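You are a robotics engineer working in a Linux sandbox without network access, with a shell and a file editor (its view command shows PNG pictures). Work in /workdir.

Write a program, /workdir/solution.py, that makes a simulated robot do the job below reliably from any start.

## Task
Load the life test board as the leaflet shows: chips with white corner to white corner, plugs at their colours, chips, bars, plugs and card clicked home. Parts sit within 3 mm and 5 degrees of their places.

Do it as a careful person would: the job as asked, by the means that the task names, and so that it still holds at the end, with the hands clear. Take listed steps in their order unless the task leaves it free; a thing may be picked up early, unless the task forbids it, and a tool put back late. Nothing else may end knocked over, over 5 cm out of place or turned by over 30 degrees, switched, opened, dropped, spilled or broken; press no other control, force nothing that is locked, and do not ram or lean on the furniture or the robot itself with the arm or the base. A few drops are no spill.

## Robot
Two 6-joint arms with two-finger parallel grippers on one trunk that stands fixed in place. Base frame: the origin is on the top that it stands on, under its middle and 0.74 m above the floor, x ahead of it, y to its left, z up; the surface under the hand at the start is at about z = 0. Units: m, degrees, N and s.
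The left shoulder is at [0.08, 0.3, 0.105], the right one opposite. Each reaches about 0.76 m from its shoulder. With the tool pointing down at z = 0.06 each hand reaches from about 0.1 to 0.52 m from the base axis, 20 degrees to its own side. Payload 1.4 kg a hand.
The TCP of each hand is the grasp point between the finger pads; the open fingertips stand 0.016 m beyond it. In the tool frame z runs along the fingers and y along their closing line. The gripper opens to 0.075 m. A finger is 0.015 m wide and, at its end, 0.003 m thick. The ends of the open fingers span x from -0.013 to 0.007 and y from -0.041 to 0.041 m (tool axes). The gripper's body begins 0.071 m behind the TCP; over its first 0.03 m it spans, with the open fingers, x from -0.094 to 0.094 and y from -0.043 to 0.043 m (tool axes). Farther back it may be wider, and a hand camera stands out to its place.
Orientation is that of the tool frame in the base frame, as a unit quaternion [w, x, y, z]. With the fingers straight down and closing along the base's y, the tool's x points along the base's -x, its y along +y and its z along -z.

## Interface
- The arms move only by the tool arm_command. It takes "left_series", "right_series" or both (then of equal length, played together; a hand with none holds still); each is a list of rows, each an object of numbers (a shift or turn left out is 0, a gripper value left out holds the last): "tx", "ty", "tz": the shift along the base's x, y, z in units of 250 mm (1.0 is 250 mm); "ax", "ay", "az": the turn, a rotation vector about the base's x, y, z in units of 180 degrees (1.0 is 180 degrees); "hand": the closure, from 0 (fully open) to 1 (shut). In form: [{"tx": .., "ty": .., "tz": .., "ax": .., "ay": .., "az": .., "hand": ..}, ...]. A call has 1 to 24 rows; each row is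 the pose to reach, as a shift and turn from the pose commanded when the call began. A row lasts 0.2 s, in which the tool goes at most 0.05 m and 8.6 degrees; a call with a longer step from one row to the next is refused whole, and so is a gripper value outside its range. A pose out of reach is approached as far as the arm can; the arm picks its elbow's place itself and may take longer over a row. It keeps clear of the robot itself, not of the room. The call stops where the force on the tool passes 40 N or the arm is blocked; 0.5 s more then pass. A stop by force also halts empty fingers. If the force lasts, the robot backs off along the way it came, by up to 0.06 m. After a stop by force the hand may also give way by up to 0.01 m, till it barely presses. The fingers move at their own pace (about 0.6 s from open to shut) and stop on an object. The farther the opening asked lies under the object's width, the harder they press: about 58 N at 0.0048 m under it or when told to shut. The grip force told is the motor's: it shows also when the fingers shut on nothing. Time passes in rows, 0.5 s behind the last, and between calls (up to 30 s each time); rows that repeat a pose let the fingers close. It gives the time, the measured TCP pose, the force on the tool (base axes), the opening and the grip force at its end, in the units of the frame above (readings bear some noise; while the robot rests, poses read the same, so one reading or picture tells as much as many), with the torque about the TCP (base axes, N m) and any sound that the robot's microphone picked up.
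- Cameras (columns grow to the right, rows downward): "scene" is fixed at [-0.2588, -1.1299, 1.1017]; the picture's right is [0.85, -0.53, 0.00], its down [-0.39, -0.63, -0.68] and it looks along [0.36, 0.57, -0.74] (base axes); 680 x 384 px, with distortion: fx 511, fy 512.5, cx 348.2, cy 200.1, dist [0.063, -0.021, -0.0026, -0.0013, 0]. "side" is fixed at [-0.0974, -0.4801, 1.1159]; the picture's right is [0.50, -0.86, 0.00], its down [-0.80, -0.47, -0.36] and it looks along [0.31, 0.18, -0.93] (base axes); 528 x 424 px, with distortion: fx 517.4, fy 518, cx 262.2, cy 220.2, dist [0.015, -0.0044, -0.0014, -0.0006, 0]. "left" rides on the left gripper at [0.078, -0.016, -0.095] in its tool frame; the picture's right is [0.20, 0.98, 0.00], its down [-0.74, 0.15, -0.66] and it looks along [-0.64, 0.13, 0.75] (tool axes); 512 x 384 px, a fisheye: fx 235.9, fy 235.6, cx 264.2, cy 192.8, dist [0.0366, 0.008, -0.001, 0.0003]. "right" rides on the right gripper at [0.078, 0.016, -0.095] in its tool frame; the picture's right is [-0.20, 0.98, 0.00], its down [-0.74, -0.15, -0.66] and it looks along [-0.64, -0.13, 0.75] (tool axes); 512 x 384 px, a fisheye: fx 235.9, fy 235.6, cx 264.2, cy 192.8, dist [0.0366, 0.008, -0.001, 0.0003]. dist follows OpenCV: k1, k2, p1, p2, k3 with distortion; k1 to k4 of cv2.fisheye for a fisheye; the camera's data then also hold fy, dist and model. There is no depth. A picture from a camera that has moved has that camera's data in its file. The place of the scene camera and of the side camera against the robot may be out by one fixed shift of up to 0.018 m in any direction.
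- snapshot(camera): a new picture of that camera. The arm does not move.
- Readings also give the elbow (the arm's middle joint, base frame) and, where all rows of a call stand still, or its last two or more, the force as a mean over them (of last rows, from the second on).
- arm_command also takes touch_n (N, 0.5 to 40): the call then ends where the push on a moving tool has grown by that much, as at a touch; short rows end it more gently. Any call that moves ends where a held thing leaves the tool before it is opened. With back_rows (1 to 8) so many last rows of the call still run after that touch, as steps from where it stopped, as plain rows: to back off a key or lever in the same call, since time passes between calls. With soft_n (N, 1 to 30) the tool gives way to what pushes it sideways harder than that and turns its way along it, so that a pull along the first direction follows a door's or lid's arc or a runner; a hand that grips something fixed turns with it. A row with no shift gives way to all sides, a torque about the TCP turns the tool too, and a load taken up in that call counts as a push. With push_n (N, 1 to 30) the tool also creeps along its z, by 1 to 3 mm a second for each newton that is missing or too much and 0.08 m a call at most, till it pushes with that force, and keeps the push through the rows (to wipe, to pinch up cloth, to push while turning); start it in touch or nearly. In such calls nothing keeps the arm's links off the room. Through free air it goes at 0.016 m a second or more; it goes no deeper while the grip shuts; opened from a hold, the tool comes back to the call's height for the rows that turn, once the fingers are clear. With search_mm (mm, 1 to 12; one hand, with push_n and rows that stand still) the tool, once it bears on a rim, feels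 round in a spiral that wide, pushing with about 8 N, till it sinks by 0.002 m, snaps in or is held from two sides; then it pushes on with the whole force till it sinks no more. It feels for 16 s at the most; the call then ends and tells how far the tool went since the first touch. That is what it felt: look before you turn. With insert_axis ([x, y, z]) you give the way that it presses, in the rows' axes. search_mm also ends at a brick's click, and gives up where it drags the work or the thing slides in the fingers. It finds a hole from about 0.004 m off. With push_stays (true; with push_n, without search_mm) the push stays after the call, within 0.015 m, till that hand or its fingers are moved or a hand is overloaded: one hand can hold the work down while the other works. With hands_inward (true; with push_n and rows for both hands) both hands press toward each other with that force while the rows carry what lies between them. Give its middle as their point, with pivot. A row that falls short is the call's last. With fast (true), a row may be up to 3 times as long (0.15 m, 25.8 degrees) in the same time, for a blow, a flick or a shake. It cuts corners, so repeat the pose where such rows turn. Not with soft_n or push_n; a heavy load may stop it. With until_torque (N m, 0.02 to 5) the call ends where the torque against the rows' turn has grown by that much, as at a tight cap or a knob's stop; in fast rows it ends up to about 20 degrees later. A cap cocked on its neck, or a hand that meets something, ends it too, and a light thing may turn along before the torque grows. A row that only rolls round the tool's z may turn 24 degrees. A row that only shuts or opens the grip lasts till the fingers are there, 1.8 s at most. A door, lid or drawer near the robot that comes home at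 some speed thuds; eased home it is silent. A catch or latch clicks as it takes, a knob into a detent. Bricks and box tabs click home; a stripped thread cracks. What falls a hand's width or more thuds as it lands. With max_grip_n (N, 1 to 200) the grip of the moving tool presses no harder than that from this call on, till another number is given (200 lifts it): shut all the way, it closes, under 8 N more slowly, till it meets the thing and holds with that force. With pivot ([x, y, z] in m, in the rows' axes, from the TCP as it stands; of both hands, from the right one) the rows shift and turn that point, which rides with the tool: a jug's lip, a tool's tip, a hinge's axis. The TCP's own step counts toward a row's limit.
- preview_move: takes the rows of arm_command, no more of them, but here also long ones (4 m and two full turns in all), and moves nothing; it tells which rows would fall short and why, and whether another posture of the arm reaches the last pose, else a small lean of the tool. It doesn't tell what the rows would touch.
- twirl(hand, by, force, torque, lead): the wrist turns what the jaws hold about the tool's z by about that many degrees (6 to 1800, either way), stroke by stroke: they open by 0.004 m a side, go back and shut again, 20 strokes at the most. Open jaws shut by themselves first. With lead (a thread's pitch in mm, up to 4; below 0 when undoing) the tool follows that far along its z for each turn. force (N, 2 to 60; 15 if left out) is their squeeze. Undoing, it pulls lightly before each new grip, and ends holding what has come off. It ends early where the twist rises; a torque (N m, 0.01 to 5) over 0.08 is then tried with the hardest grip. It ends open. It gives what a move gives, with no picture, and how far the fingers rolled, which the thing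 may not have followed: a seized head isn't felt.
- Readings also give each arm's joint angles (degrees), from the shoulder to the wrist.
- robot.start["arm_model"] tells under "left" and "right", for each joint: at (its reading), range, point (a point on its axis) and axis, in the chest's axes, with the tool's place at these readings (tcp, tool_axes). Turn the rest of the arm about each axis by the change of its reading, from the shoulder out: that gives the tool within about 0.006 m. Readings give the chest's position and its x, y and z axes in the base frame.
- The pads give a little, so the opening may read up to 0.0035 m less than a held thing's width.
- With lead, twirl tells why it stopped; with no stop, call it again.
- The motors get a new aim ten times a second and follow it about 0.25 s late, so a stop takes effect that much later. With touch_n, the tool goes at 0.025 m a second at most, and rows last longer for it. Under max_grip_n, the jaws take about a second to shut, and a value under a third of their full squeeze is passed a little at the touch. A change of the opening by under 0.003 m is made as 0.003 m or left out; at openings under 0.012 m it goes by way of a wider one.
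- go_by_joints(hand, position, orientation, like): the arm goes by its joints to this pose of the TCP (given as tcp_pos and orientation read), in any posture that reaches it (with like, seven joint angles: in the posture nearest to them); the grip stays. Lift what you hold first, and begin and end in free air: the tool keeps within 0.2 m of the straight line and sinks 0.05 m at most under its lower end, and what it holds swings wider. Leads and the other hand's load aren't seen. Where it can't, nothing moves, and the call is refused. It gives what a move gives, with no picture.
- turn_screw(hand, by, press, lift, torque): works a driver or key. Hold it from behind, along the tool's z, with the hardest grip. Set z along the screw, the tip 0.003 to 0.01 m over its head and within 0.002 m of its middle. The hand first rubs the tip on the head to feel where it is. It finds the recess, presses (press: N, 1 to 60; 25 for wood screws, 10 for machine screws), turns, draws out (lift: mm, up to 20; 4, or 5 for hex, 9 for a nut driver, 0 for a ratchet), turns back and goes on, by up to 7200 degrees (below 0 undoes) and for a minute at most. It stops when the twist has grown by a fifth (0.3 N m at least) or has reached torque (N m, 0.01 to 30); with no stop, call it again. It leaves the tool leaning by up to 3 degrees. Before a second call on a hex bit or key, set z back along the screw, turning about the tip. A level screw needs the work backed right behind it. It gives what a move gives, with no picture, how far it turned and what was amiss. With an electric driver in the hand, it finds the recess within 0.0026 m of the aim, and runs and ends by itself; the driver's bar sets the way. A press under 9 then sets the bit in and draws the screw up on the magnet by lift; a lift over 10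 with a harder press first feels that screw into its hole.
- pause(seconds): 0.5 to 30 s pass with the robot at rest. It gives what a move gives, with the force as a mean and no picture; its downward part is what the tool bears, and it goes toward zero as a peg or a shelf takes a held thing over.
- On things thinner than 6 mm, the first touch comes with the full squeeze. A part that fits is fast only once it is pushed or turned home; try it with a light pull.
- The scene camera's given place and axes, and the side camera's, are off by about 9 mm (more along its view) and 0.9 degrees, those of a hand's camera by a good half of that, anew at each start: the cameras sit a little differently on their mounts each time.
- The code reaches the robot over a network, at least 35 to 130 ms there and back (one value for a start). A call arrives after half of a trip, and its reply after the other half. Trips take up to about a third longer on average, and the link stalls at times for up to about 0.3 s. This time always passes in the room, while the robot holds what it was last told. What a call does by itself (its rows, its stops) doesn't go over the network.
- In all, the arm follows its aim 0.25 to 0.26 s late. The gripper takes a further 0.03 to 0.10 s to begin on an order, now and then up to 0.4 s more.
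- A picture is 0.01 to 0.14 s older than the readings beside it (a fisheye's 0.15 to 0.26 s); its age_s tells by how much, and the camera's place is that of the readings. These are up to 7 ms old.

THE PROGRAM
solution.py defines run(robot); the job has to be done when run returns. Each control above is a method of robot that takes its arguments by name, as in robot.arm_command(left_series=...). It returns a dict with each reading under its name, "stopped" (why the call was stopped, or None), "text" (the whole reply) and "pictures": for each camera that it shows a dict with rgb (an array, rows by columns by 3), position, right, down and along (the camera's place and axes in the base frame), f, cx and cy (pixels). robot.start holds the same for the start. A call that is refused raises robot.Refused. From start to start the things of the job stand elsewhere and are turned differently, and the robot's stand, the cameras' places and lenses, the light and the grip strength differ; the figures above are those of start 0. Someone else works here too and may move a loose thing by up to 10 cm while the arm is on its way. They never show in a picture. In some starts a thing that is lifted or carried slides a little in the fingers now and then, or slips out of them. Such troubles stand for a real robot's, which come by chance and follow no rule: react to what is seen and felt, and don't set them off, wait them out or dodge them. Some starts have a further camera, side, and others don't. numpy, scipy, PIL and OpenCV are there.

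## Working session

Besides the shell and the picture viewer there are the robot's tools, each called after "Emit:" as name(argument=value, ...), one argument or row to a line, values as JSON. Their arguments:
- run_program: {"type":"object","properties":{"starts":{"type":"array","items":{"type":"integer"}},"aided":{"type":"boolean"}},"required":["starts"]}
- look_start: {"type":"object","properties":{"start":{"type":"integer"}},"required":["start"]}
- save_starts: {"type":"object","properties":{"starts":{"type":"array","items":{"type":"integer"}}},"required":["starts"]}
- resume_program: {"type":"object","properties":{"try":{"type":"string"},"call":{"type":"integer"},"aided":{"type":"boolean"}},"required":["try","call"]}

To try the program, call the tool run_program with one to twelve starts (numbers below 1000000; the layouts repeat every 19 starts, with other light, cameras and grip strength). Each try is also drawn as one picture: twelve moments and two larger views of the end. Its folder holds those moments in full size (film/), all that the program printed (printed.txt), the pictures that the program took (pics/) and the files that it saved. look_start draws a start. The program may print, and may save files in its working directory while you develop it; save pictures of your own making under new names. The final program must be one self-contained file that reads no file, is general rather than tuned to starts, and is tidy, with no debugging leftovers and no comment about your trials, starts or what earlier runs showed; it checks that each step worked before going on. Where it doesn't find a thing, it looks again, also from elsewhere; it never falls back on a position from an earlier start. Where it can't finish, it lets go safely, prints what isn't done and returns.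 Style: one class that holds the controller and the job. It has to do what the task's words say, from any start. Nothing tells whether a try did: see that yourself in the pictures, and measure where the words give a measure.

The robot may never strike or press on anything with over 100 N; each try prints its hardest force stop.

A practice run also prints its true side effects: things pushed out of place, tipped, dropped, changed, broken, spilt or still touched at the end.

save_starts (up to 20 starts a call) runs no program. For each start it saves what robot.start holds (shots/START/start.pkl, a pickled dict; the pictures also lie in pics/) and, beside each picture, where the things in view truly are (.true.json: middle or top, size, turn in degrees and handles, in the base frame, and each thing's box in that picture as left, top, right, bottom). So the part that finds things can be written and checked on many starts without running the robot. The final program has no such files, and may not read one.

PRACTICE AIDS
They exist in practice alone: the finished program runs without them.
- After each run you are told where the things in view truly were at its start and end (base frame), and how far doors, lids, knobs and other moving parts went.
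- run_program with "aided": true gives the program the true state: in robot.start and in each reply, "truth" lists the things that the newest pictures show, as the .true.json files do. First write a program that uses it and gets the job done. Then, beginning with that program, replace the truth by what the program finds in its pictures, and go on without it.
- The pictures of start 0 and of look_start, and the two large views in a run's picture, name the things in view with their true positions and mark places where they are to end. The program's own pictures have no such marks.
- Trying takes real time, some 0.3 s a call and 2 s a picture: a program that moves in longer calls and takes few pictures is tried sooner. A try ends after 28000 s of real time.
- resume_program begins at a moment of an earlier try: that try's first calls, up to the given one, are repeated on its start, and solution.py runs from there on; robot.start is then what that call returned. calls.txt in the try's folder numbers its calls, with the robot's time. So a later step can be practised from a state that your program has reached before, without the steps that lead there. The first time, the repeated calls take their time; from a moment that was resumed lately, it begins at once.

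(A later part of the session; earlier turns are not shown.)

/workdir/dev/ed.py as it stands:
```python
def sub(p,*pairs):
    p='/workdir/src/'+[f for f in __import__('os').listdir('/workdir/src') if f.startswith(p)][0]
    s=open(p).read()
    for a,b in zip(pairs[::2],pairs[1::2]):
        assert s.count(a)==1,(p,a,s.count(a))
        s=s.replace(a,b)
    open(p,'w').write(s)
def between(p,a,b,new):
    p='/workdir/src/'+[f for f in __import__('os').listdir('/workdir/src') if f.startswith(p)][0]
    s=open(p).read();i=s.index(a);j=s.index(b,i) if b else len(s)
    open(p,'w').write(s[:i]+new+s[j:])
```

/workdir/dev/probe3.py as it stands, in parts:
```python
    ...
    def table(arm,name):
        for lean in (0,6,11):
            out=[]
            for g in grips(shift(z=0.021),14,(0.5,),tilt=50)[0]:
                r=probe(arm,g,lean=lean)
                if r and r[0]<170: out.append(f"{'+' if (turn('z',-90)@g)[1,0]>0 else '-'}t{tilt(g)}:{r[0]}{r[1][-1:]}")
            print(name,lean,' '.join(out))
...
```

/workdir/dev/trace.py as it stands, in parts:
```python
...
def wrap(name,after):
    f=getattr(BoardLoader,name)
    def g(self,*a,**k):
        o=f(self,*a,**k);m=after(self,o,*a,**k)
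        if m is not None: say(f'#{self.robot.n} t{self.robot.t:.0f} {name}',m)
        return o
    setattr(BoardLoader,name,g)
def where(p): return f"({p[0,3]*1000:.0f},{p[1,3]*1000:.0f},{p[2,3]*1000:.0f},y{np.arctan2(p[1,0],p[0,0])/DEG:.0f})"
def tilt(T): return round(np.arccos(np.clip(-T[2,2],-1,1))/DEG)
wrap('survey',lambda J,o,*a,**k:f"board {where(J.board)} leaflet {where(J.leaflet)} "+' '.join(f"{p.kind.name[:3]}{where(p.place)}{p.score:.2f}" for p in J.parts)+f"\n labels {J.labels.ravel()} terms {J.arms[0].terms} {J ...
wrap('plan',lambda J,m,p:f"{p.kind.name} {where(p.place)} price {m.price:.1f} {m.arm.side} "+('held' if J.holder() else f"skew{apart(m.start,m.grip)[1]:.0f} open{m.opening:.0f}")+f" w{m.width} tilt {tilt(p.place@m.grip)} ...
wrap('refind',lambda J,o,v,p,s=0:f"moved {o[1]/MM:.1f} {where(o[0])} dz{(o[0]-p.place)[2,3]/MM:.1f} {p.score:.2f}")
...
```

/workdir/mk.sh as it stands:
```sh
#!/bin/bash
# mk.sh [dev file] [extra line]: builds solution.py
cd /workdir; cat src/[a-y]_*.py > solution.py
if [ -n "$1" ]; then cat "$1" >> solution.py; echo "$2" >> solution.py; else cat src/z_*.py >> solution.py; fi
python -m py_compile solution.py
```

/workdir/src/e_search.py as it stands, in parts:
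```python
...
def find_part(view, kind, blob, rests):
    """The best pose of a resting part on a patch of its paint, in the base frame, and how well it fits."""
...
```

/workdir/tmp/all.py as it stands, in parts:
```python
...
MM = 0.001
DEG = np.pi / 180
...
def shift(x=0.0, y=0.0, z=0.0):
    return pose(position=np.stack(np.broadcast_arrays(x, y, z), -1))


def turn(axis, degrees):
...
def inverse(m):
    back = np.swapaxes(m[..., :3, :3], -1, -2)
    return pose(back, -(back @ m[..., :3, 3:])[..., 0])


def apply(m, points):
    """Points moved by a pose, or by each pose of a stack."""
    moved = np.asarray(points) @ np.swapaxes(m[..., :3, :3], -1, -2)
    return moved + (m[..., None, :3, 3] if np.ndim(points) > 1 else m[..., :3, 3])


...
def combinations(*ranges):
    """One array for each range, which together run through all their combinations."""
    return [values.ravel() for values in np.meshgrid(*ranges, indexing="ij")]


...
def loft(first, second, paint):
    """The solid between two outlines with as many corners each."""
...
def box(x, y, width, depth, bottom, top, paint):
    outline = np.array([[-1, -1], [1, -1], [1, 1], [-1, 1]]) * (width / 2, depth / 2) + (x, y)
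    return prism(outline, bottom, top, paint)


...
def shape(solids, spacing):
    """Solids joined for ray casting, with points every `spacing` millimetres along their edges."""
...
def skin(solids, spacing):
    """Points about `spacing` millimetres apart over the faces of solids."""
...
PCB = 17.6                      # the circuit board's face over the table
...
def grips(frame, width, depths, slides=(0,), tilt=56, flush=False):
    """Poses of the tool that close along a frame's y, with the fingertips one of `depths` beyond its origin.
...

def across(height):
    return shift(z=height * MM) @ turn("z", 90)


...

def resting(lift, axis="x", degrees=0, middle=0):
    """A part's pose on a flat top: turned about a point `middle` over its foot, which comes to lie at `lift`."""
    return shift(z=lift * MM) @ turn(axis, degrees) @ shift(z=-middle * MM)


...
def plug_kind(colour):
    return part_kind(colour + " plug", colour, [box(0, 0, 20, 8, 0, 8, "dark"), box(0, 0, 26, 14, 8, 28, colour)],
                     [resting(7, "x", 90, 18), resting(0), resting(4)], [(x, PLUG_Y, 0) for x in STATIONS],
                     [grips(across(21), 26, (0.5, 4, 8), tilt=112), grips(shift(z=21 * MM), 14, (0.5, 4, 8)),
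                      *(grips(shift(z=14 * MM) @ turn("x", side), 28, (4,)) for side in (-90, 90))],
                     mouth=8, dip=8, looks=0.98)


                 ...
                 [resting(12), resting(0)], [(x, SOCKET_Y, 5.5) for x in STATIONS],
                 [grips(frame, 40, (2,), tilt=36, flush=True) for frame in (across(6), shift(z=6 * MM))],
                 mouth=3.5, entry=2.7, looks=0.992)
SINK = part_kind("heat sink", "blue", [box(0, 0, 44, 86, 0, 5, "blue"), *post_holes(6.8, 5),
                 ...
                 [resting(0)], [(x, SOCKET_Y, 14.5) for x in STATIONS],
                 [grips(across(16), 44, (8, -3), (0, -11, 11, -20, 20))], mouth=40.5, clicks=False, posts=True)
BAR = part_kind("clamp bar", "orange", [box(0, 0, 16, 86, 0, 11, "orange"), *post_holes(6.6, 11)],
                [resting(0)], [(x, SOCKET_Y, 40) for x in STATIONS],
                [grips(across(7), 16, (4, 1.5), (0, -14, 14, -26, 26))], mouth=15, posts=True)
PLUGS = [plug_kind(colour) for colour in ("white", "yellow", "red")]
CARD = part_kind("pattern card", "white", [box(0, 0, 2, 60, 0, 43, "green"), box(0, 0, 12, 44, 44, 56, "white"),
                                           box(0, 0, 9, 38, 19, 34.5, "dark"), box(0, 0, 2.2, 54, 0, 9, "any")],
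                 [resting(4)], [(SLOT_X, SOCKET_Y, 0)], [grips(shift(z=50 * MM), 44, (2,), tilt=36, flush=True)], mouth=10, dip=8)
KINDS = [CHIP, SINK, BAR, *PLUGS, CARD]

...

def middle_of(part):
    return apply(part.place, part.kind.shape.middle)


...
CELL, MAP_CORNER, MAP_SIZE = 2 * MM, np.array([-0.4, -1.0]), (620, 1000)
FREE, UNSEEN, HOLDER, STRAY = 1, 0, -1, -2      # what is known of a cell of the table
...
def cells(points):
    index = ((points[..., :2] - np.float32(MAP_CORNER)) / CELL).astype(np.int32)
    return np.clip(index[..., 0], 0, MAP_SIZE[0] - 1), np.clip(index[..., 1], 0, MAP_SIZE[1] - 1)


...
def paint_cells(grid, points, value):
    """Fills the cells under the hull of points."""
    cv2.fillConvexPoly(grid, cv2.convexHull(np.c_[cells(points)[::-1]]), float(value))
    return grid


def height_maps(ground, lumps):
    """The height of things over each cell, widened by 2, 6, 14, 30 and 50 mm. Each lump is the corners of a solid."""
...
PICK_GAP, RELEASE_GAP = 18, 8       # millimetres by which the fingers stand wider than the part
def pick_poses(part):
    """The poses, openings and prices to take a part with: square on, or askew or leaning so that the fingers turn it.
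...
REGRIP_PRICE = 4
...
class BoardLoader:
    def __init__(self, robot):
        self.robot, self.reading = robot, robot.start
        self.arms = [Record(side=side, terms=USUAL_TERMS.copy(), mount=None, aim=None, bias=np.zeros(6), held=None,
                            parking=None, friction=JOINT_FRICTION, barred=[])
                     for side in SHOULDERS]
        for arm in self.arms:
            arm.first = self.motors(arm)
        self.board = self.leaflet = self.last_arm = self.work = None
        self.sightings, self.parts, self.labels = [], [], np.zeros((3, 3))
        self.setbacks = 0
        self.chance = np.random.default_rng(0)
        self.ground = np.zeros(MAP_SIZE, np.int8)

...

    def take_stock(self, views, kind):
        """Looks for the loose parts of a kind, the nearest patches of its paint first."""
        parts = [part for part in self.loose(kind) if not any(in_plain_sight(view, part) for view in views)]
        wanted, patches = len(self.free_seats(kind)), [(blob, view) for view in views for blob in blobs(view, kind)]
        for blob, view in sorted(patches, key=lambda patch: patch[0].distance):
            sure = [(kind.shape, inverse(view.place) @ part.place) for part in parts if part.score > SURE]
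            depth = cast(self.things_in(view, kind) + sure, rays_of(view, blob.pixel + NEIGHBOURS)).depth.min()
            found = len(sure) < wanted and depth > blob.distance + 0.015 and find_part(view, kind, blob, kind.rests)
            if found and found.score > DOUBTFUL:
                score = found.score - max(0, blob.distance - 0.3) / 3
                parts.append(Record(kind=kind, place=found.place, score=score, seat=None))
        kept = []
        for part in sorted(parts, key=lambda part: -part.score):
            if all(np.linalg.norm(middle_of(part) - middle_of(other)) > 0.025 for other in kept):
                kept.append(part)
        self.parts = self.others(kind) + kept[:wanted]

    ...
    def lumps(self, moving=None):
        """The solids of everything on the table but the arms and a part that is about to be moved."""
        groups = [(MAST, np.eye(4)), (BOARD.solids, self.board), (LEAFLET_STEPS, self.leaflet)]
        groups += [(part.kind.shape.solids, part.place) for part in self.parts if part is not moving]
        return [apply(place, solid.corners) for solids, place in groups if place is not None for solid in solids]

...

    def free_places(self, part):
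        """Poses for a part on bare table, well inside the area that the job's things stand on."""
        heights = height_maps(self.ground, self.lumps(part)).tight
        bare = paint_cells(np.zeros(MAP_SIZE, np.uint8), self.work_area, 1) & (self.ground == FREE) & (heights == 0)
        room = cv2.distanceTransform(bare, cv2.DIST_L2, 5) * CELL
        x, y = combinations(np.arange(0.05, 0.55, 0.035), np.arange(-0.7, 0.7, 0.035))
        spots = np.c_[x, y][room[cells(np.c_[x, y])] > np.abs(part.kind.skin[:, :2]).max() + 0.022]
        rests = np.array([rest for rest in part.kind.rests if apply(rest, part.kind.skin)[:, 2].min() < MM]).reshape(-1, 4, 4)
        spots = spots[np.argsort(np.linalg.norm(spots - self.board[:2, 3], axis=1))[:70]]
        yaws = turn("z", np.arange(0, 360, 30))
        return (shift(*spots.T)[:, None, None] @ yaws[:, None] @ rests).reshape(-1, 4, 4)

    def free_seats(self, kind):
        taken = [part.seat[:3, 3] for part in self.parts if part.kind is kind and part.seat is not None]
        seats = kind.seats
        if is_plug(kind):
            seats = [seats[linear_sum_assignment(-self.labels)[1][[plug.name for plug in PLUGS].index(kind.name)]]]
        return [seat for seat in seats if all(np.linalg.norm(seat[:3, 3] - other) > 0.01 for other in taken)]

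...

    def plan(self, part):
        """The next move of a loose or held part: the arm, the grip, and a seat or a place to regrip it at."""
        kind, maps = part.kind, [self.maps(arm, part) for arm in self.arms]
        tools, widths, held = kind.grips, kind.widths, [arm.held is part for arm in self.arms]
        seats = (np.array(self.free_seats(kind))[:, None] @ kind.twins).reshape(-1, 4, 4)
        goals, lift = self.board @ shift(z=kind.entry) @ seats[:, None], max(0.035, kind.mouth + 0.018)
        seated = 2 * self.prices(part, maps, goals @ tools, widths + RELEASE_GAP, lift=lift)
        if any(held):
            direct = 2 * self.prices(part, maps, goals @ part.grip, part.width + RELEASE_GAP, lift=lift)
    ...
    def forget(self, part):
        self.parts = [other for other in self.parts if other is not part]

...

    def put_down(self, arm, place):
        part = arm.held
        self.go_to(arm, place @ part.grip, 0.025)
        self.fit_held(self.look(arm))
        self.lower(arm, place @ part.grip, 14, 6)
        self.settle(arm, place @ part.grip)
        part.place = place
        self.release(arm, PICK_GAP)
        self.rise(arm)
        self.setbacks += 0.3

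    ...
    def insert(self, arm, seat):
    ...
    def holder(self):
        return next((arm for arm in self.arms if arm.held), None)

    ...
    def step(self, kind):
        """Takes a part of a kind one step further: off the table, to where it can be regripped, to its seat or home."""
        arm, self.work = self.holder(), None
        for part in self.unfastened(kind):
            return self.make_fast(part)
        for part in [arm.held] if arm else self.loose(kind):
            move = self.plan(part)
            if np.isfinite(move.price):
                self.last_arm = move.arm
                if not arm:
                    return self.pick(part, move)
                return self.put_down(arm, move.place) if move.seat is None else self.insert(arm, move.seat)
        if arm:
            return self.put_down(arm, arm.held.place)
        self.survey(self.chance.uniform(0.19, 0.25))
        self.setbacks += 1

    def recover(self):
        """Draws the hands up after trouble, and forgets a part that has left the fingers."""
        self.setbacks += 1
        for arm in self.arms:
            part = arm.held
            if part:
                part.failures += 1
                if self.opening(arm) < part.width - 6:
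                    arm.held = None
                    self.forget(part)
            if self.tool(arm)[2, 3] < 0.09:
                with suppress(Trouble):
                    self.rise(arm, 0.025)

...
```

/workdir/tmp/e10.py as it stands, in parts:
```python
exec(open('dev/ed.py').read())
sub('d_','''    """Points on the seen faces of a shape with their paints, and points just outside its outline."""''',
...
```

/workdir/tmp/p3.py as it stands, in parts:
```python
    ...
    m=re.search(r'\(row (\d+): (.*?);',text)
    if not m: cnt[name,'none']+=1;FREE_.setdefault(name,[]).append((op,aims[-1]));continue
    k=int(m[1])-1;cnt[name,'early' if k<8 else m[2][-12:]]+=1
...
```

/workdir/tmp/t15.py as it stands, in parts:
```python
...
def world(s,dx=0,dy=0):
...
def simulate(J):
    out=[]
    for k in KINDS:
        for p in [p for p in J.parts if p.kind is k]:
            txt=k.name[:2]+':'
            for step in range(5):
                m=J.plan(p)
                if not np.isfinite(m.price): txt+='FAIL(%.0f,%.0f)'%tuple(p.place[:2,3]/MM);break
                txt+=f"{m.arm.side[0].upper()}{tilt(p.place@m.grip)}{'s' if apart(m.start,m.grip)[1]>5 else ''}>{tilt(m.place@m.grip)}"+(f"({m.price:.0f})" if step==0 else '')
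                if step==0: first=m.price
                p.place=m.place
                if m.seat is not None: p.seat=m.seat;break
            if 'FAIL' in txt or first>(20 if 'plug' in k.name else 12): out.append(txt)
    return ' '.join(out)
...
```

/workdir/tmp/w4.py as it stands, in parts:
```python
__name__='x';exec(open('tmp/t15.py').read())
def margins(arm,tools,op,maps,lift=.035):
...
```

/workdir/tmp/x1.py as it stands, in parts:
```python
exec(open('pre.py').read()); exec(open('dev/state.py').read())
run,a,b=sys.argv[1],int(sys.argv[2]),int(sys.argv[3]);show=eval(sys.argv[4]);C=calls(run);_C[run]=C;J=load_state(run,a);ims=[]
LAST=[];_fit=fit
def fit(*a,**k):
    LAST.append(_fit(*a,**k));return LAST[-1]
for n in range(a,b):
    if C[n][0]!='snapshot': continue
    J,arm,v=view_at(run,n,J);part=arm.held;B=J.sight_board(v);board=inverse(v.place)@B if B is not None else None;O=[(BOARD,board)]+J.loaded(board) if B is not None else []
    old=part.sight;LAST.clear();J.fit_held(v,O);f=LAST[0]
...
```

```bash
cd /workdir && for r in "100 941 965" "105 717 745"; do set -- $r; python tmp/x1.py 030_start$1 $2 $3 "()" 2>&1| cut -c1-110 | head -7; done; python - <<'E'
exec(open('dev/ed.py').read())
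sub('c_',', box(0, 0, 2.2, 54, 0, 9, "any")]',']')
E
echo; for r in "100 941 965" "105 717 745" "107 808 880"; do set -- $r; python tmp/x1.py 030_start$1 $2 $3 "()" 2>&1| cut -c1-110 | head -$([ $1 = 107 ] && echo 20 || echo 7); done
```

```text
941 1 m0.82 253 foot [272.8 111. ] head [272.  171.2] dist 164.9 [ 0.5 -0.5  2.5 -0.3 -1.5 -0.4]
944 1 m0.78 270 foot [273. 111.] head [271.1 171. ] dist 165.3 [ 0.6 -0.4  2.2  0.2 -1.4  0.4]
948 1 m0.77 258 foot [272.9 111.1] head [271.1 171. ] dist 165.4 [ 0.8 -0.4  2.1  0.2 -1.4  0.5]
953 1 m0.73 241 foot [273.  110.9] head [271.1 171. ] dist 165.4 [ 0.6 -0.3  2.   0.2 -1.1  0.4]
956 1 m0.83 270 foot [273.  110.9] head [271.3 171.1] dist 165.4 [ 0.6 -0.4  2.1  0.1 -1.2  0.3]
961 1 m0.65 182 foot [273.2 110.7] head [271.1 171.1] dist 165.4 [ 0.5 -0.3  2.   0.2 -0.9  0.4]
964 1 m0.62 176 foot [273.1 111. ] head [271.2 171.1] dist 165.4 [ 0.7 -0.3  2.1  0.2 -1.2  0.5]
717 1 m0.80 229 foot [263.3 133.4] head [261.8 179.2] dist 174.0 [-0.4 -0.4  3.1 -0.5  1.6  0.5]
720 1 m0.65 203 foot [262.7 133.4] head [262.9 178.9] dist 175.1 [-0.8  0.1  2.1  0.5  1.4 -0.1]
724 1 m0.72 169 foot [263.3 133.3] head [261.5 179.3] dist 174.1 [-0.4 -0.4  2.9 -0.7  1.4  0.7]
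729 1 m0.56 168 foot [263.1 131.7] head [261.6 179.1] dist 174.6 [ 0.5 -0.5  1.9 -0.9 -0.1  0.9]
732 1 m0.60 178 foot [263.  133.4] head [262.9 179.1] dist 174.2 [-0.5 -0.2  2.9  0.3  1.5 -0.2]
737 1 m0.66 163 foot [263.1 131.5] head [261.7 179.1] dist 174.5 [ 0.7 -0.5  1.9 -0.8 -0.2  0.9]
740 1 m0.61 151 foot [263.  131.4] head [261.9 179. ] dist 174.7 [ 0.6 -0.4  1.7 -0.6 -0.3  0.8]

941 1 m0.88 247 foot [273.  111.3] head [271.1 171. ] dist 165.5 [ 0.9 -0.3  2.1  0.3 -1.6  0.5]
944 1 m0.87 250 foot [273.  110.9] head [271.1 171. ] dist 165.4 [ 0.6 -0.4  2.1  0.2 -1.2  0.3]
948 1 m0.78 218 foot [272.9 110.9] head [271.3 171. ] dist 165.4 [ 0.6 -0.4  2.1  0.1 -1.3  0.3]
953 1 m0.74 210 foot [273.  110.7] head [271.2 171. ] dist 165.5 [ 0.6 -0.3  2.   0.1 -1.   0.3]
956 1 m0.83 237 foot [273.  110.8] head [271.3 171.1] dist 165.4 [ 0.5 -0.4  2.   0.1 -1.1  0.2]
961 1 m0.67 160 foot [273.1 110.6] head [271.3 171.1] dist 165.3 [ 0.4 -0.3  2.   0.1 -0.8  0.3]
964 1 m0.65 155 foot [273.1 110.6] head [271.2 171.1] dist 165.4 [ 0.4 -0.3  2.   0.2 -0.8  0.4]
717 1 m0.82 216 foot [263.3 133.2] head [261.5 179.2] dist 173.9 [-0.2 -0.5  3.  -0.7  1.4  0.7]
720 1 m0.84 219 foot [262.8 133.3] head [262.8 178.9] dist 175.1 [-0.7  0.   2.1  0.4  1.3 -0. ]
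724 1 m0.64 149 foot [262.9 131.8] head [262.5 178.9] dist 175.1 [ 0.2 -0.3  1.5 -0.2 -0.   0.3]
729 1 m0.61 147 foot [263.2 131.6] head [261.6 179.1] dist 174.7 [ 0.5 -0.5  1.8 -0.9 -0.2  0.9]
732 1 m0.66 152 foot [262.9 130.6] head [261.7 178.9] dist 174.7 [ 1.1 -0.5  1.5 -0.8 -1.   1.2]
737 1 m0.71 145 foot [263.  131.2] head [261.7 179.1] dist 174.6 [ 0.8 -0.5  1.8 -0.8 -0.5  1. ]
740 1 m0.71 139 foot [263.  131.3] head [261.7 179.1] dist 174.6 [ 0.7 -0.5  1.8 -0.8 -0.4  0.9]
808 1 m0.68 179 foot [268.3 134.5] head [269.8 179.4] dist 175.9 [ 1.1 -0.2  2.1 -0.2 -1.1  0.5]
811 1 m0.72 169 foot [268.8 135.3] head [269.  179.5] dist 175.6 [ 1.6  0.1  2.7  0.4 -2.   0.7]
815 1 m0.80 182 foot [268.8 135.2] head [268.5 179.5] dist 176.2 [ 1.8  0.1  2.1  0.8 -1.8  0.8]
820 1 m0.71 151 foot [268.5 134.4] head [269.8 179.4] dist 175.8 [ 1.  -0.   2.2 -0.1 -1.   0.3]
823 1 m0.75 209 foot [268.6 135.1] head [269.7 179.4] dist 175.6 [ 1.4  0.   2.6 -0.  -1.8  0.3]
828 1 m0.57 155 foot [268.6 134.6] head [270.7 179.2] dist 175.6 [ 1.   0.   2.4 -0.6 -1.3 -0.2]
831 1 m0.69 185 foot [268.5 135.2] head [269.8 179.3] dist 176.1 [ 1.7 -0.2  2.2 -0.2 -1.8  0.1]
836 6 m0.51 131 foot [268.6 134.5] head [271.  179.2] dist 175.2 [-1.1  0.2  0.6 -1.4  0.7 -1.1]
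839 1 m0.70 181 foot [268.6 135.1] head [269.9 179.3] dist 175.7 [-0.5  0.1  0.4 -0.9  0.2 -0.7]
844 6 m0.50 149 foot [268.6 134.6] head [270.1 179.3] dist 175.3 [-1.   0.2  0.6 -0.8  0.5 -0.6]
847 1 m0.70 167 foot [269.  135.1] head [268.4 179.5] dist 176.2 [-0.2  0.3 -0.1  0.3  0.3 -0.1]
852 1 m0.64 119 foot [268.4 135.5] head [268.5 179.6] dist 176.8 [ 0.2 -0.2 -0.5 -0.2  0.2 -0.3]
855 1 m0.73 171 foot [268.9 134.6] head [268.3 179.6] dist 175.8 [-0.8  0.4  0.2  0.4  0.7  0.3]
860 1 m0.59 149 foot [268.8 134.7] head [268.4 179.6] dist 175.7 [-0.7  0.3  0.2  0.2  0.6  0.1]
863 1 m0.72 175 foot [268.9 135.1] head [268.6 179.5] dist 176.0 [-0.3  0.3  0.2  0.1  0.2 -0.1]
868 1 m0.71 169 foot [269.  135.3] head [268.5 179.6] dist 175.8 [-0.3  0.3  0.3  0.2  0.1 -0. ]
871 6 m0.47 134 foot [268.9 134.2] head [268.7 179.5] dist 175.9 [-1.   0.4 -0.1  0.2  1.   0.2]
876 6 m0.48 118 foot [268.7 134.6] head [268.4 179.5] dist 176.6 [-0.4  0.2 -0.6  0.2  0.8 -0. ]
879 6 m0.51 125 foot [268.6 133.3] head [268.8 179.3] dist 177.5 [-1.   0.2 -1.9  0.2  2.2 -0.3]
```

```bash
cd /workdir && grep -c "'stopped'" runs/0{17,18,19,25,26,30}*/trace.txt | grep -v ":0" | tr '\n' ' '; echo; for r in $(grep -l "'stopped'" runs/0{19,25,26,30}*/trace.txt); do r=$(basename $(dirname $r)); echo == $r; python sum.py $r | grep -A2 "{#[0-9]* *a*['\"]" | cut -c1-230; done
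```

```text
runs/017_start20/trace.txt:1 runs/019_start45/trace.txt:1 runs/019_start48/trace.txt:2 runs/025_start91/trace.txt:2 runs/026_start88/trace.txt:1 runs/026_start91/trace.txt:2 
== 019_start45
#730 yellow(190,-595,0,y-150) 12.1R >SR20 {#746 a'stopped in row 8 (right hand): the held thin} [#747 the move was stopped <send] 
#812 survey 
#812 yellow(202,-550,7,y84) 37.2R [#817 the part needs another grip <pick] 
== 019_start48
#112 chip(85,-105,0,y-60) 2.8R {#124 a'stopped in row 5 (right hand): the held thin} [#125 the move was stopped <send] 
#126 chip(183,32,12,y-90) 3.0R >SR7 rim0.9 p-3.7 *snap 
#240 survey 
== 025_start91
#277 heat(6,544,0,y79) 1.8L >SL0 {#293 a'stopped in row 7 (left hand): the held thing} [#294 the move was stopped <send] 
#294 heat(324,469,0,y88) 2.8L >SL0 p-5.6 
#328 heat(376,650,0,y25) 3.5L >SL7 p-5.7 
--
#458 heat(75,482,0,y32) 26.2L {#470 a'stopped in row 5 (left hand): the held thing} [#471 the move was stopped <send] 
#544 survey 
#544 heat(77,495,0,y30) 30.1L >SL18 p-3.8 [#577 the part jams in its guides <insert] >inf 
== 026_start88
#981 yellow(365,-280,0,y150) 3.0R >TR6 {#997 a'stopped in row 15 (right hand): the held thi} [#998 the move was stopped <send] 
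#1070 survey 
#1070 yellow(376,-124,0,y50) 5.9R >SR8 rim-1.5 p-2.7 *snap 
== 026_start91
#283 chip(225,490,0,y30) 4.8L {#295 a'stopped in row 5 (left hand): the held thing} [#296 the move was stopped <send] 
#297 chip(153,548,12,y-89) 4.6L >SL7 rim-1.1 p-1.9 *snap 
#417 survey 
--
#843 white(254,-56,7,y30) 21.1R {#857 a'stopped in row 1 (right hand): the held thin} [#858 the move was stopped <send] 
#859 white(255,-65,7,y31) 24.1R >TR57 
#883 white(225,-35,0,y180) 4.6L >SL9 rim-0.4 p0.2 p0.1 p0.1 p-2.9 *snap 
```

```bash
cd /workdir && cp -r src bak/src_g && cat > tmp/e11.py <<'E'
exec(open('dev/ed.py').read())
between('c_','def across(','def resting(','''def across(height, roll=0):
    """The frame for grips across a part's x, from above or, with a roll, from a side or from below."""
    return shift(z=height * MM) @ turn("y", roll) @ turn("z", 90)


def tipped(corners, axis, degrees, lift):
    """The pose of a part that is tipped up about an edge of its foot and lifted."""
    edge = corners[apply(turn(axis, degrees), corners)[:, 2].argmin()]
    return shift(*edge[:2], lift * MM) @ turn(axis, degrees) @ shift(*-edge)


def part_kind(name, paint, solids, rests, seats, ways_to_grip, mouth, falls, leans=(), dip=5, entry=0, looks=1.0,
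              clicks=True, posts=False):
    """A kind of part: the paint it is known by, the ways it rests, its seats on the board and the ways to grip it.

    Its guides, a pocket or `posts`, take it `mouth` over its seat. It is tried there by aiming `dip` lower, and the
    fingers let it go down but for `entry`. A part with rounded edges `looks` a little smaller than it is.
    After a slip it may lie in one of the `falls`. Let go at one of the `leans`, it tips back onto its foot.
    """
    tools, widths, prices = (np.concatenate(values) for values in zip(*ways_to_grip))
    shown = shape([loft(*np.split(solid.corners / MM * looks, 2), solid.paint) for solid in solids], 1.5)
    leans = [tipped(shown.corners, axis, sign * degrees, lift) for axis, degrees, lift in leans for sign in (-1, 1)]
    return Record(name=name, paint=paint, shape=shown, skin=np.float32(skin(solids, 8)), rests=rests, falls=falls,
                  leans=np.array(leans), seats=[shift(x * MM, y * MM, (PCB + z) * MM) for x, y, z in seats],
                  mouth=mouth * MM, dip=dip * MM, entry=entry * MM, twins=turn("z", [0] if name == "chip" else [0, 180]),
                  clicks=clicks, posts=posts, grips=tools, widths=widths, prices=prices)


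''')
sub('c_','''grips(shift(z=21 * MM), 14, (0.5, 4, 8)),
                      *(grips(shift(z=14 * MM) @ turn("x", side), 28, (4,)) for side in (-90, 90))],
                     mouth=8, dip=8''','''grips(shift(z=21 * MM), 14, (0.5, 4, 8)),
                      *(grips(shift(z=14 * MM) @ turn("x", side), 28, (4,)) for side in (-90, 90)),
                      grips(across(17, 180), 26, (0,))],
                     mouth=8, falls=[resting(13, "y", 90, 18), resting(28, "x", 180)], dip=8''',
'''for frame in (across(6), shift(z=6 * MM))],
                 mouth=3.5, ''','''for frame in across(6) @ turn("z", [0, 90])]
                 + [grips(frame, 40, (1.3,), (-10, 10), flush=True) for frame in across(6, 180) @ turn("z", [0, 90])],
                 mouth=3.5, falls=[resting(9, "x", 180)], leans=[("x", 77, 14), ("y", 77, 14)], ''',
'''(0, -11, 11, -20, 20))], mouth=40.5, clicks''','''(0, -11, 11, -20, 20)), grips(across(10, 180), 44, (3,)),
                  *(grips(across(13, side), 26, (-8,)) for side in (-90, 90))],
                 mouth=40.5, falls=[resting(26, "x", 180), resting(22, "y", 90, 13)], leans=[("x", 70, 3), ("y", 50, 2)],
                 clicks''',
'''(0, -14, 14, -26, 26))], mouth=15, ''','''(0, -14, 14, -26, 26)),
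                 *(grips(across(5.5, side), 11, (1,), (0, -20, 20)) for side in (-90, 90))],
                mouth=15, falls=[resting(8, "y", 90, 5.5)], leans=[("y", 38, 8)], ''',
'''tilt=36, flush=True)], mouth=10, dip=8)''','''flush=True)],
                 mouth=10, falls=[resting(5, "y", 86.6, 28)], dip=8)''')
between('o_','    def free_places(','    def free_seats','''    def free_places(self, part, rests, count):
        """Poses for a part at some spots on bare table, well inside the area that the job's things stand on."""
        heights = height_maps(self.ground, self.lumps(part)).tight
        bare = paint_cells(np.zeros(MAP_SIZE, np.uint8), self.work_area, 1) & (self.ground == FREE) & (heights == 0)
        room = cv2.distanceTransform(bare, cv2.DIST_L2, 5) * CELL
        x, y = combinations(np.arange(0.05, 0.55, 0.035), np.arange(-0.7, 0.7, 0.035))
        spots = np.c_[x, y][room[cells(np.c_[x, y])] > np.abs(part.kind.skin[:, :2]).max() + 0.022]
        spots = spots[np.argsort(np.linalg.norm(spots - self.board[:2, 3], axis=1))[:count]]
        yaws = turn("z", np.arange(0, 360, 30))
        return (shift(*spots.T)[:, None, None] @ yaws[:, None] @ np.reshape(rests, (-1, 4, 4))).reshape(-1, 4, 4)

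''')
between('o_','    def plan(',None,'''    def table_prices(self, part, maps, places, tools, widths):
        """As `prices`, for each grip on a part at each of many places on the table."""
        return np.concatenate([self.prices(part, maps, some[:, None] @ tools, widths + PICK_GAP, roomy=True)
                               for some in np.split(places, range(100, len(places), 100))], 1)

    def ends(self, part, maps, tools, widths):
        """Where a part's way may end, and the price of each grip there: in a seat or, if it has fallen, tipped upright."""
        kind = part.kind
        if len(kind.leans) and not is_upright(part):
            rests = self.free_places(part, np.eye(4), 40)
            ends = [Record(place=rest @ lean, rest=rest, seat=None) for rest in rests for lean in kind.leans]
            return ends, self.table_prices(part, maps, (rests[:, None] @ kind.leans).reshape(-1, 4, 4), tools, widths)
        seats = (np.array(self.free_seats(kind))[:, None] @ kind.twins).reshape(-1, 4, 4)
        goals = self.board @ shift(z=kind.entry) @ seats[:, None] @ tools
        prices = self.prices(part, maps, goals, widths + RELEASE_GAP, lift=max(0.035, kind.mouth + 0.018))
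        return [Record(place=self.board @ seat, seat=seat) for seat in seats], 2 * prices

    def plan(self, part):
        """The next move of a loose or held part: the arm, the grip, and a seat or a place on the table. None if there is none."""
        kind, maps = part.kind, [self.maps(arm, part) for arm in self.arms]
        tools, widths, held = kind.grips, kind.widths, [arm.held is part for arm in self.arms]
        if any(held):
            tools, widths = np.r_[tools, [part.grip]], np.r_[widths, part.width]
            picks = np.full((2, 1, len(tools)), np.inf)
            picks[held, 0, -1] = 0
        else:
            starts, openings, extras = pick_poses(part)
            variants = self.prices(part, maps, starts, openings) + extras
            picks = variants.min(1, keepdims=True)
        goals, final = self.ends(part, maps, tools, widths)
        final[..., -1] += 50 * (any(held) and part.failures > 1)
        onward = final
        if (picks + final).min(initial=np.inf) > REGRIP_PRICE:
            present = shift(*-middle_of(part)[:2]) @ part.place
            spots = self.free_places(part, [present] * (not is_upright(part)) + [np.eye(4)] * (kind is not CARD), 70)
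            goals += [Record(place=spot, rest=spot, seat=None) for spot in spots]
            holds = self.table_prices(part, maps, spots, tools, widths)
            detours = REGRIP_PRICE + 2 * np.linalg.norm(spots[:, :3, 3] - (part.place + self.board)[:3, 3] / 2, axis=1)
            for _ in range(2):
                ways = (holds + onward.min(1, keepdims=True, initial=np.inf))[..., :len(kind.grips)] + kind.prices
                onward = np.concatenate([final, holds + (ways.min((0, 2)) + detours)[:, None]], 1)
        total = picks + onward
        if np.isinf(total).all():
            return None
        side, goal, grip = np.unravel_index(total.argmin(), total.shape)
        move = Record(price=total.min(), arm=self.arms[side], grip=tools[grip], width=widths[grip], **vars(goals[goal]))
        if not any(held):
            variant = variants[side, :, grip].argmin()
            move.start, move.opening = inverse(part.place) @ starts[variant, grip], openings[variant, grip]
        return move

''')
sub('c_','def middle_of','''def is_upright(part):
    return part.place[2, 2] > 0.9


def middle_of''')
sub('p_','if np.isfinite(move.price):','if move:','''                return self.put_down(arm, move.place) if move.seat is None else self.insert(arm, move.seat)
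        if arm:
            return self.put_down(arm, arm.held.place)
''','''                return self.put_down(arm, move.place, move.rest) if move.seat is None else self.insert(arm, move.seat)
        if arm:
            return self.put_down(arm, arm.held.place)
''','def put_down(self, arm, place):\n','''def put_down(self, arm, place, rest=None):
        """Sets the held part down and lets it go, to stay there or to tip over to a `rest`."""
''','        part.place = place\n','        part.place = place if rest is None else rest\n',
'find_part(view, kind, blob, kind.rests)','find_part(view, kind, blob, self.rests(kind))',
'''                    arm.held = None
                    self.forget(part)''','''                    arm.held = None
                    self.slipped.add(part.kind.name)
                    self.forget(part)''')
sub('n_','find_part(view, kind, blob, kind.rests)','find_part(view, kind, blob, self.rests(kind))','    def take_stock(','''    def rests(self, kind):
        return kind.rests + kind.falls * (kind.name in self.slipped)

    def take_stock(''')
sub('m_','self.setbacks = 0','self.setbacks, self.slipped = 0, set()')
E
python tmp/e11.py && ./mk.sh && python - <<'E'
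s=open('/workdir/dev/trace.py').read()
s=s.replace('''wrap('plan',lambda J,m,p:f"{p.kind.name}''','''wrap('plan',lambda J,m,p:f"{p.kind.name} {where(p.place)} price inf left"+' held '*bool(J.holder()) if not m else f"{p.kind.name}''')
s=s.replace('''y{np.arctan2(p[1,0],p[0,0])/DEG:.0f})"''','''y{np.arctan2(p[1,0],p[0,0])/DEG if abs(p[2,0])<.5 else np.arctan2(-p[0,1],p[1,1])/DEG:.0f}{'' if p[2,2]>.9 or abs(p[2,1])>.99 else ',UD' if p[2,2]<-.99 else ',SIDE' if abs(p[2,0])>.99 else ',LEAN'})"''')
open('/workdir/dev/trace.py','w').write(s)
s=open('/workdir/tmp/t15.py').read()
s=s.replace("if not np.isfinite(m.price):","if not m:").replace("p.place=m.place\n","p.place=m.place if m.seat is not None else m.rest\n")
open('/workdir/tmp/t15.py','w').write(s)
E
cat > tmp/t34.py <<'E'
import sys;__name__='x';exec(open('tmp/t15.py').read().replace("first>(20 if 'plug' in k.name else 12)","True"))
for s in map(int,sys.argv[1:]):
    J=world(s);t0=time.time()
    for i,p in enumerate(J.parts):
        p.place=shift(*middle_of(p)[:2]+(.0,.0))@turn('z',np.arctan2(p.place[1,0],p.place[0,0])/DEG)@p.kind.falls[i%len(p.kind.falls)]
    J.ground[:]=FREE
    print(s,simulate(J),round(time.time()-t0),flush=True)
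E
python tmp/t34.py 0 12 > tmp/o1.txt & python tmp/t34.py 15 > tmp/o2.txt; python tmp/t15.py 10 11; wait; cat tmp/o1.txt tmp/o2.txt
```

```text
10 13 ye:R14s>14(31)R49>41R0>0
11 13 wh:R49>41(20)L7>7 re:R14>14(31)R35>55R34>34
0 ch:L48>55(17)R7>7 ch:L48>55(17)R0>0 ch:R48>55(17)R0>0R0>0 he:R55>55(18)R0>0 he:L0>40(3)R7>7 he:L55>55(17)R0>0 cl:R21>55(7)R7>7 cl:R7>52(5)R7>7 cl:R0>52(5)R0>0 wh:FAIL(88,-580) ye:R35>55(17)R0>0 re:R49>41(12) pa:FAIL(316,-542) 131
12 ch:L48>55(19)L7>7 ch:L48>55(18)L7>7 ch:R48>55(18)L28>28L0>0 he:L7>7(20)L55>55L7>7 he:L7>40(3)L7>7 he:L55>55(17)L14>14 cl:R0>52(5)L7>7 cl:R0>52(5)L7>7 cl:R7>52(6)R7>7 wh:FAIL(135,-236) ye:R35>35(26)R35>55R0>0 re:R49>41(16)R7>7 pa:R38>48(13) 88
15 ch:L48>55(19)L0>0 ch:L48>55(17)L0>0L0>0 ch:L48>55(17)L0>0L7>7 he:L55>55(18)L0>0 he:L0>40(3)L0>0 he:L55>55(17)L0>0 cl:R7>52(6)L7>7 cl:L0>52(5)L0>0 cl:R0>52(5)L14>14 wh:FAIL(172,25) ye:R49>41(16)L0>0 re:R35>35(32)L35>55R34>34 pa:R31>31(26)R31>55 127
```

```bash
cd /workdir; ls; ls src dev bak; wc -l src/*; cat mk.sh; df -h . | tail -1
```

```text
__pycache__
bak
dev
mk.sh
mont.py
old
pics
pre.py
runs
shots
solution.py
src
start0
sum.py
tmp
tr.sh
truth.py
bak:
src_a
src_b
src_c
src_d
src_e
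src_f
src_g

dev:
ba.py
calls.py
cam0.py
crop.py
crude.py
e10.py
e11.py
e2.py
e3.py
e4.py
e5.py
e6.py
e7.py
e8.py
e9.py
ed.py
kin.py
lib0.py
models.py
off.py
probe2.py
probe3.py
probe4.py
probe5.py
probe6.py
show.py
state.py
trace.py

src:
a_geom.py
b_solid.py
c_models.py
d_vision.py
e_search.py
f_arm.py
g_map.py
m_control.py
n_see.py
o_plan.py
p_job.py
z_run.py
   89 src/a_geom.py
   96 src/b_solid.py
  162 src/c_models.py
  220 src/d_vision.py
  143 src/e_search.py
   92 src/f_arm.py
  192 src/g_map.py
  164 src/m_control.py
  190 src/n_see.py
   89 src/o_plan.py
  302 src/p_job.py
    2 src/z_run.py
 1741 total
#!/bin/bash
# mk.sh [dev file] [extra line]: builds solution.py
cd /workdir; cat src/[a-y]_*.py > solution.py
if [ -n "$1" ]; then cat "$1" >> solution.py; echo "$2" >> solution.py; else cat src/z_*.py >> solution.py; fi
python -m py_compile solution.py
/dev/vda        252G  3.5G   78G   5% /
```

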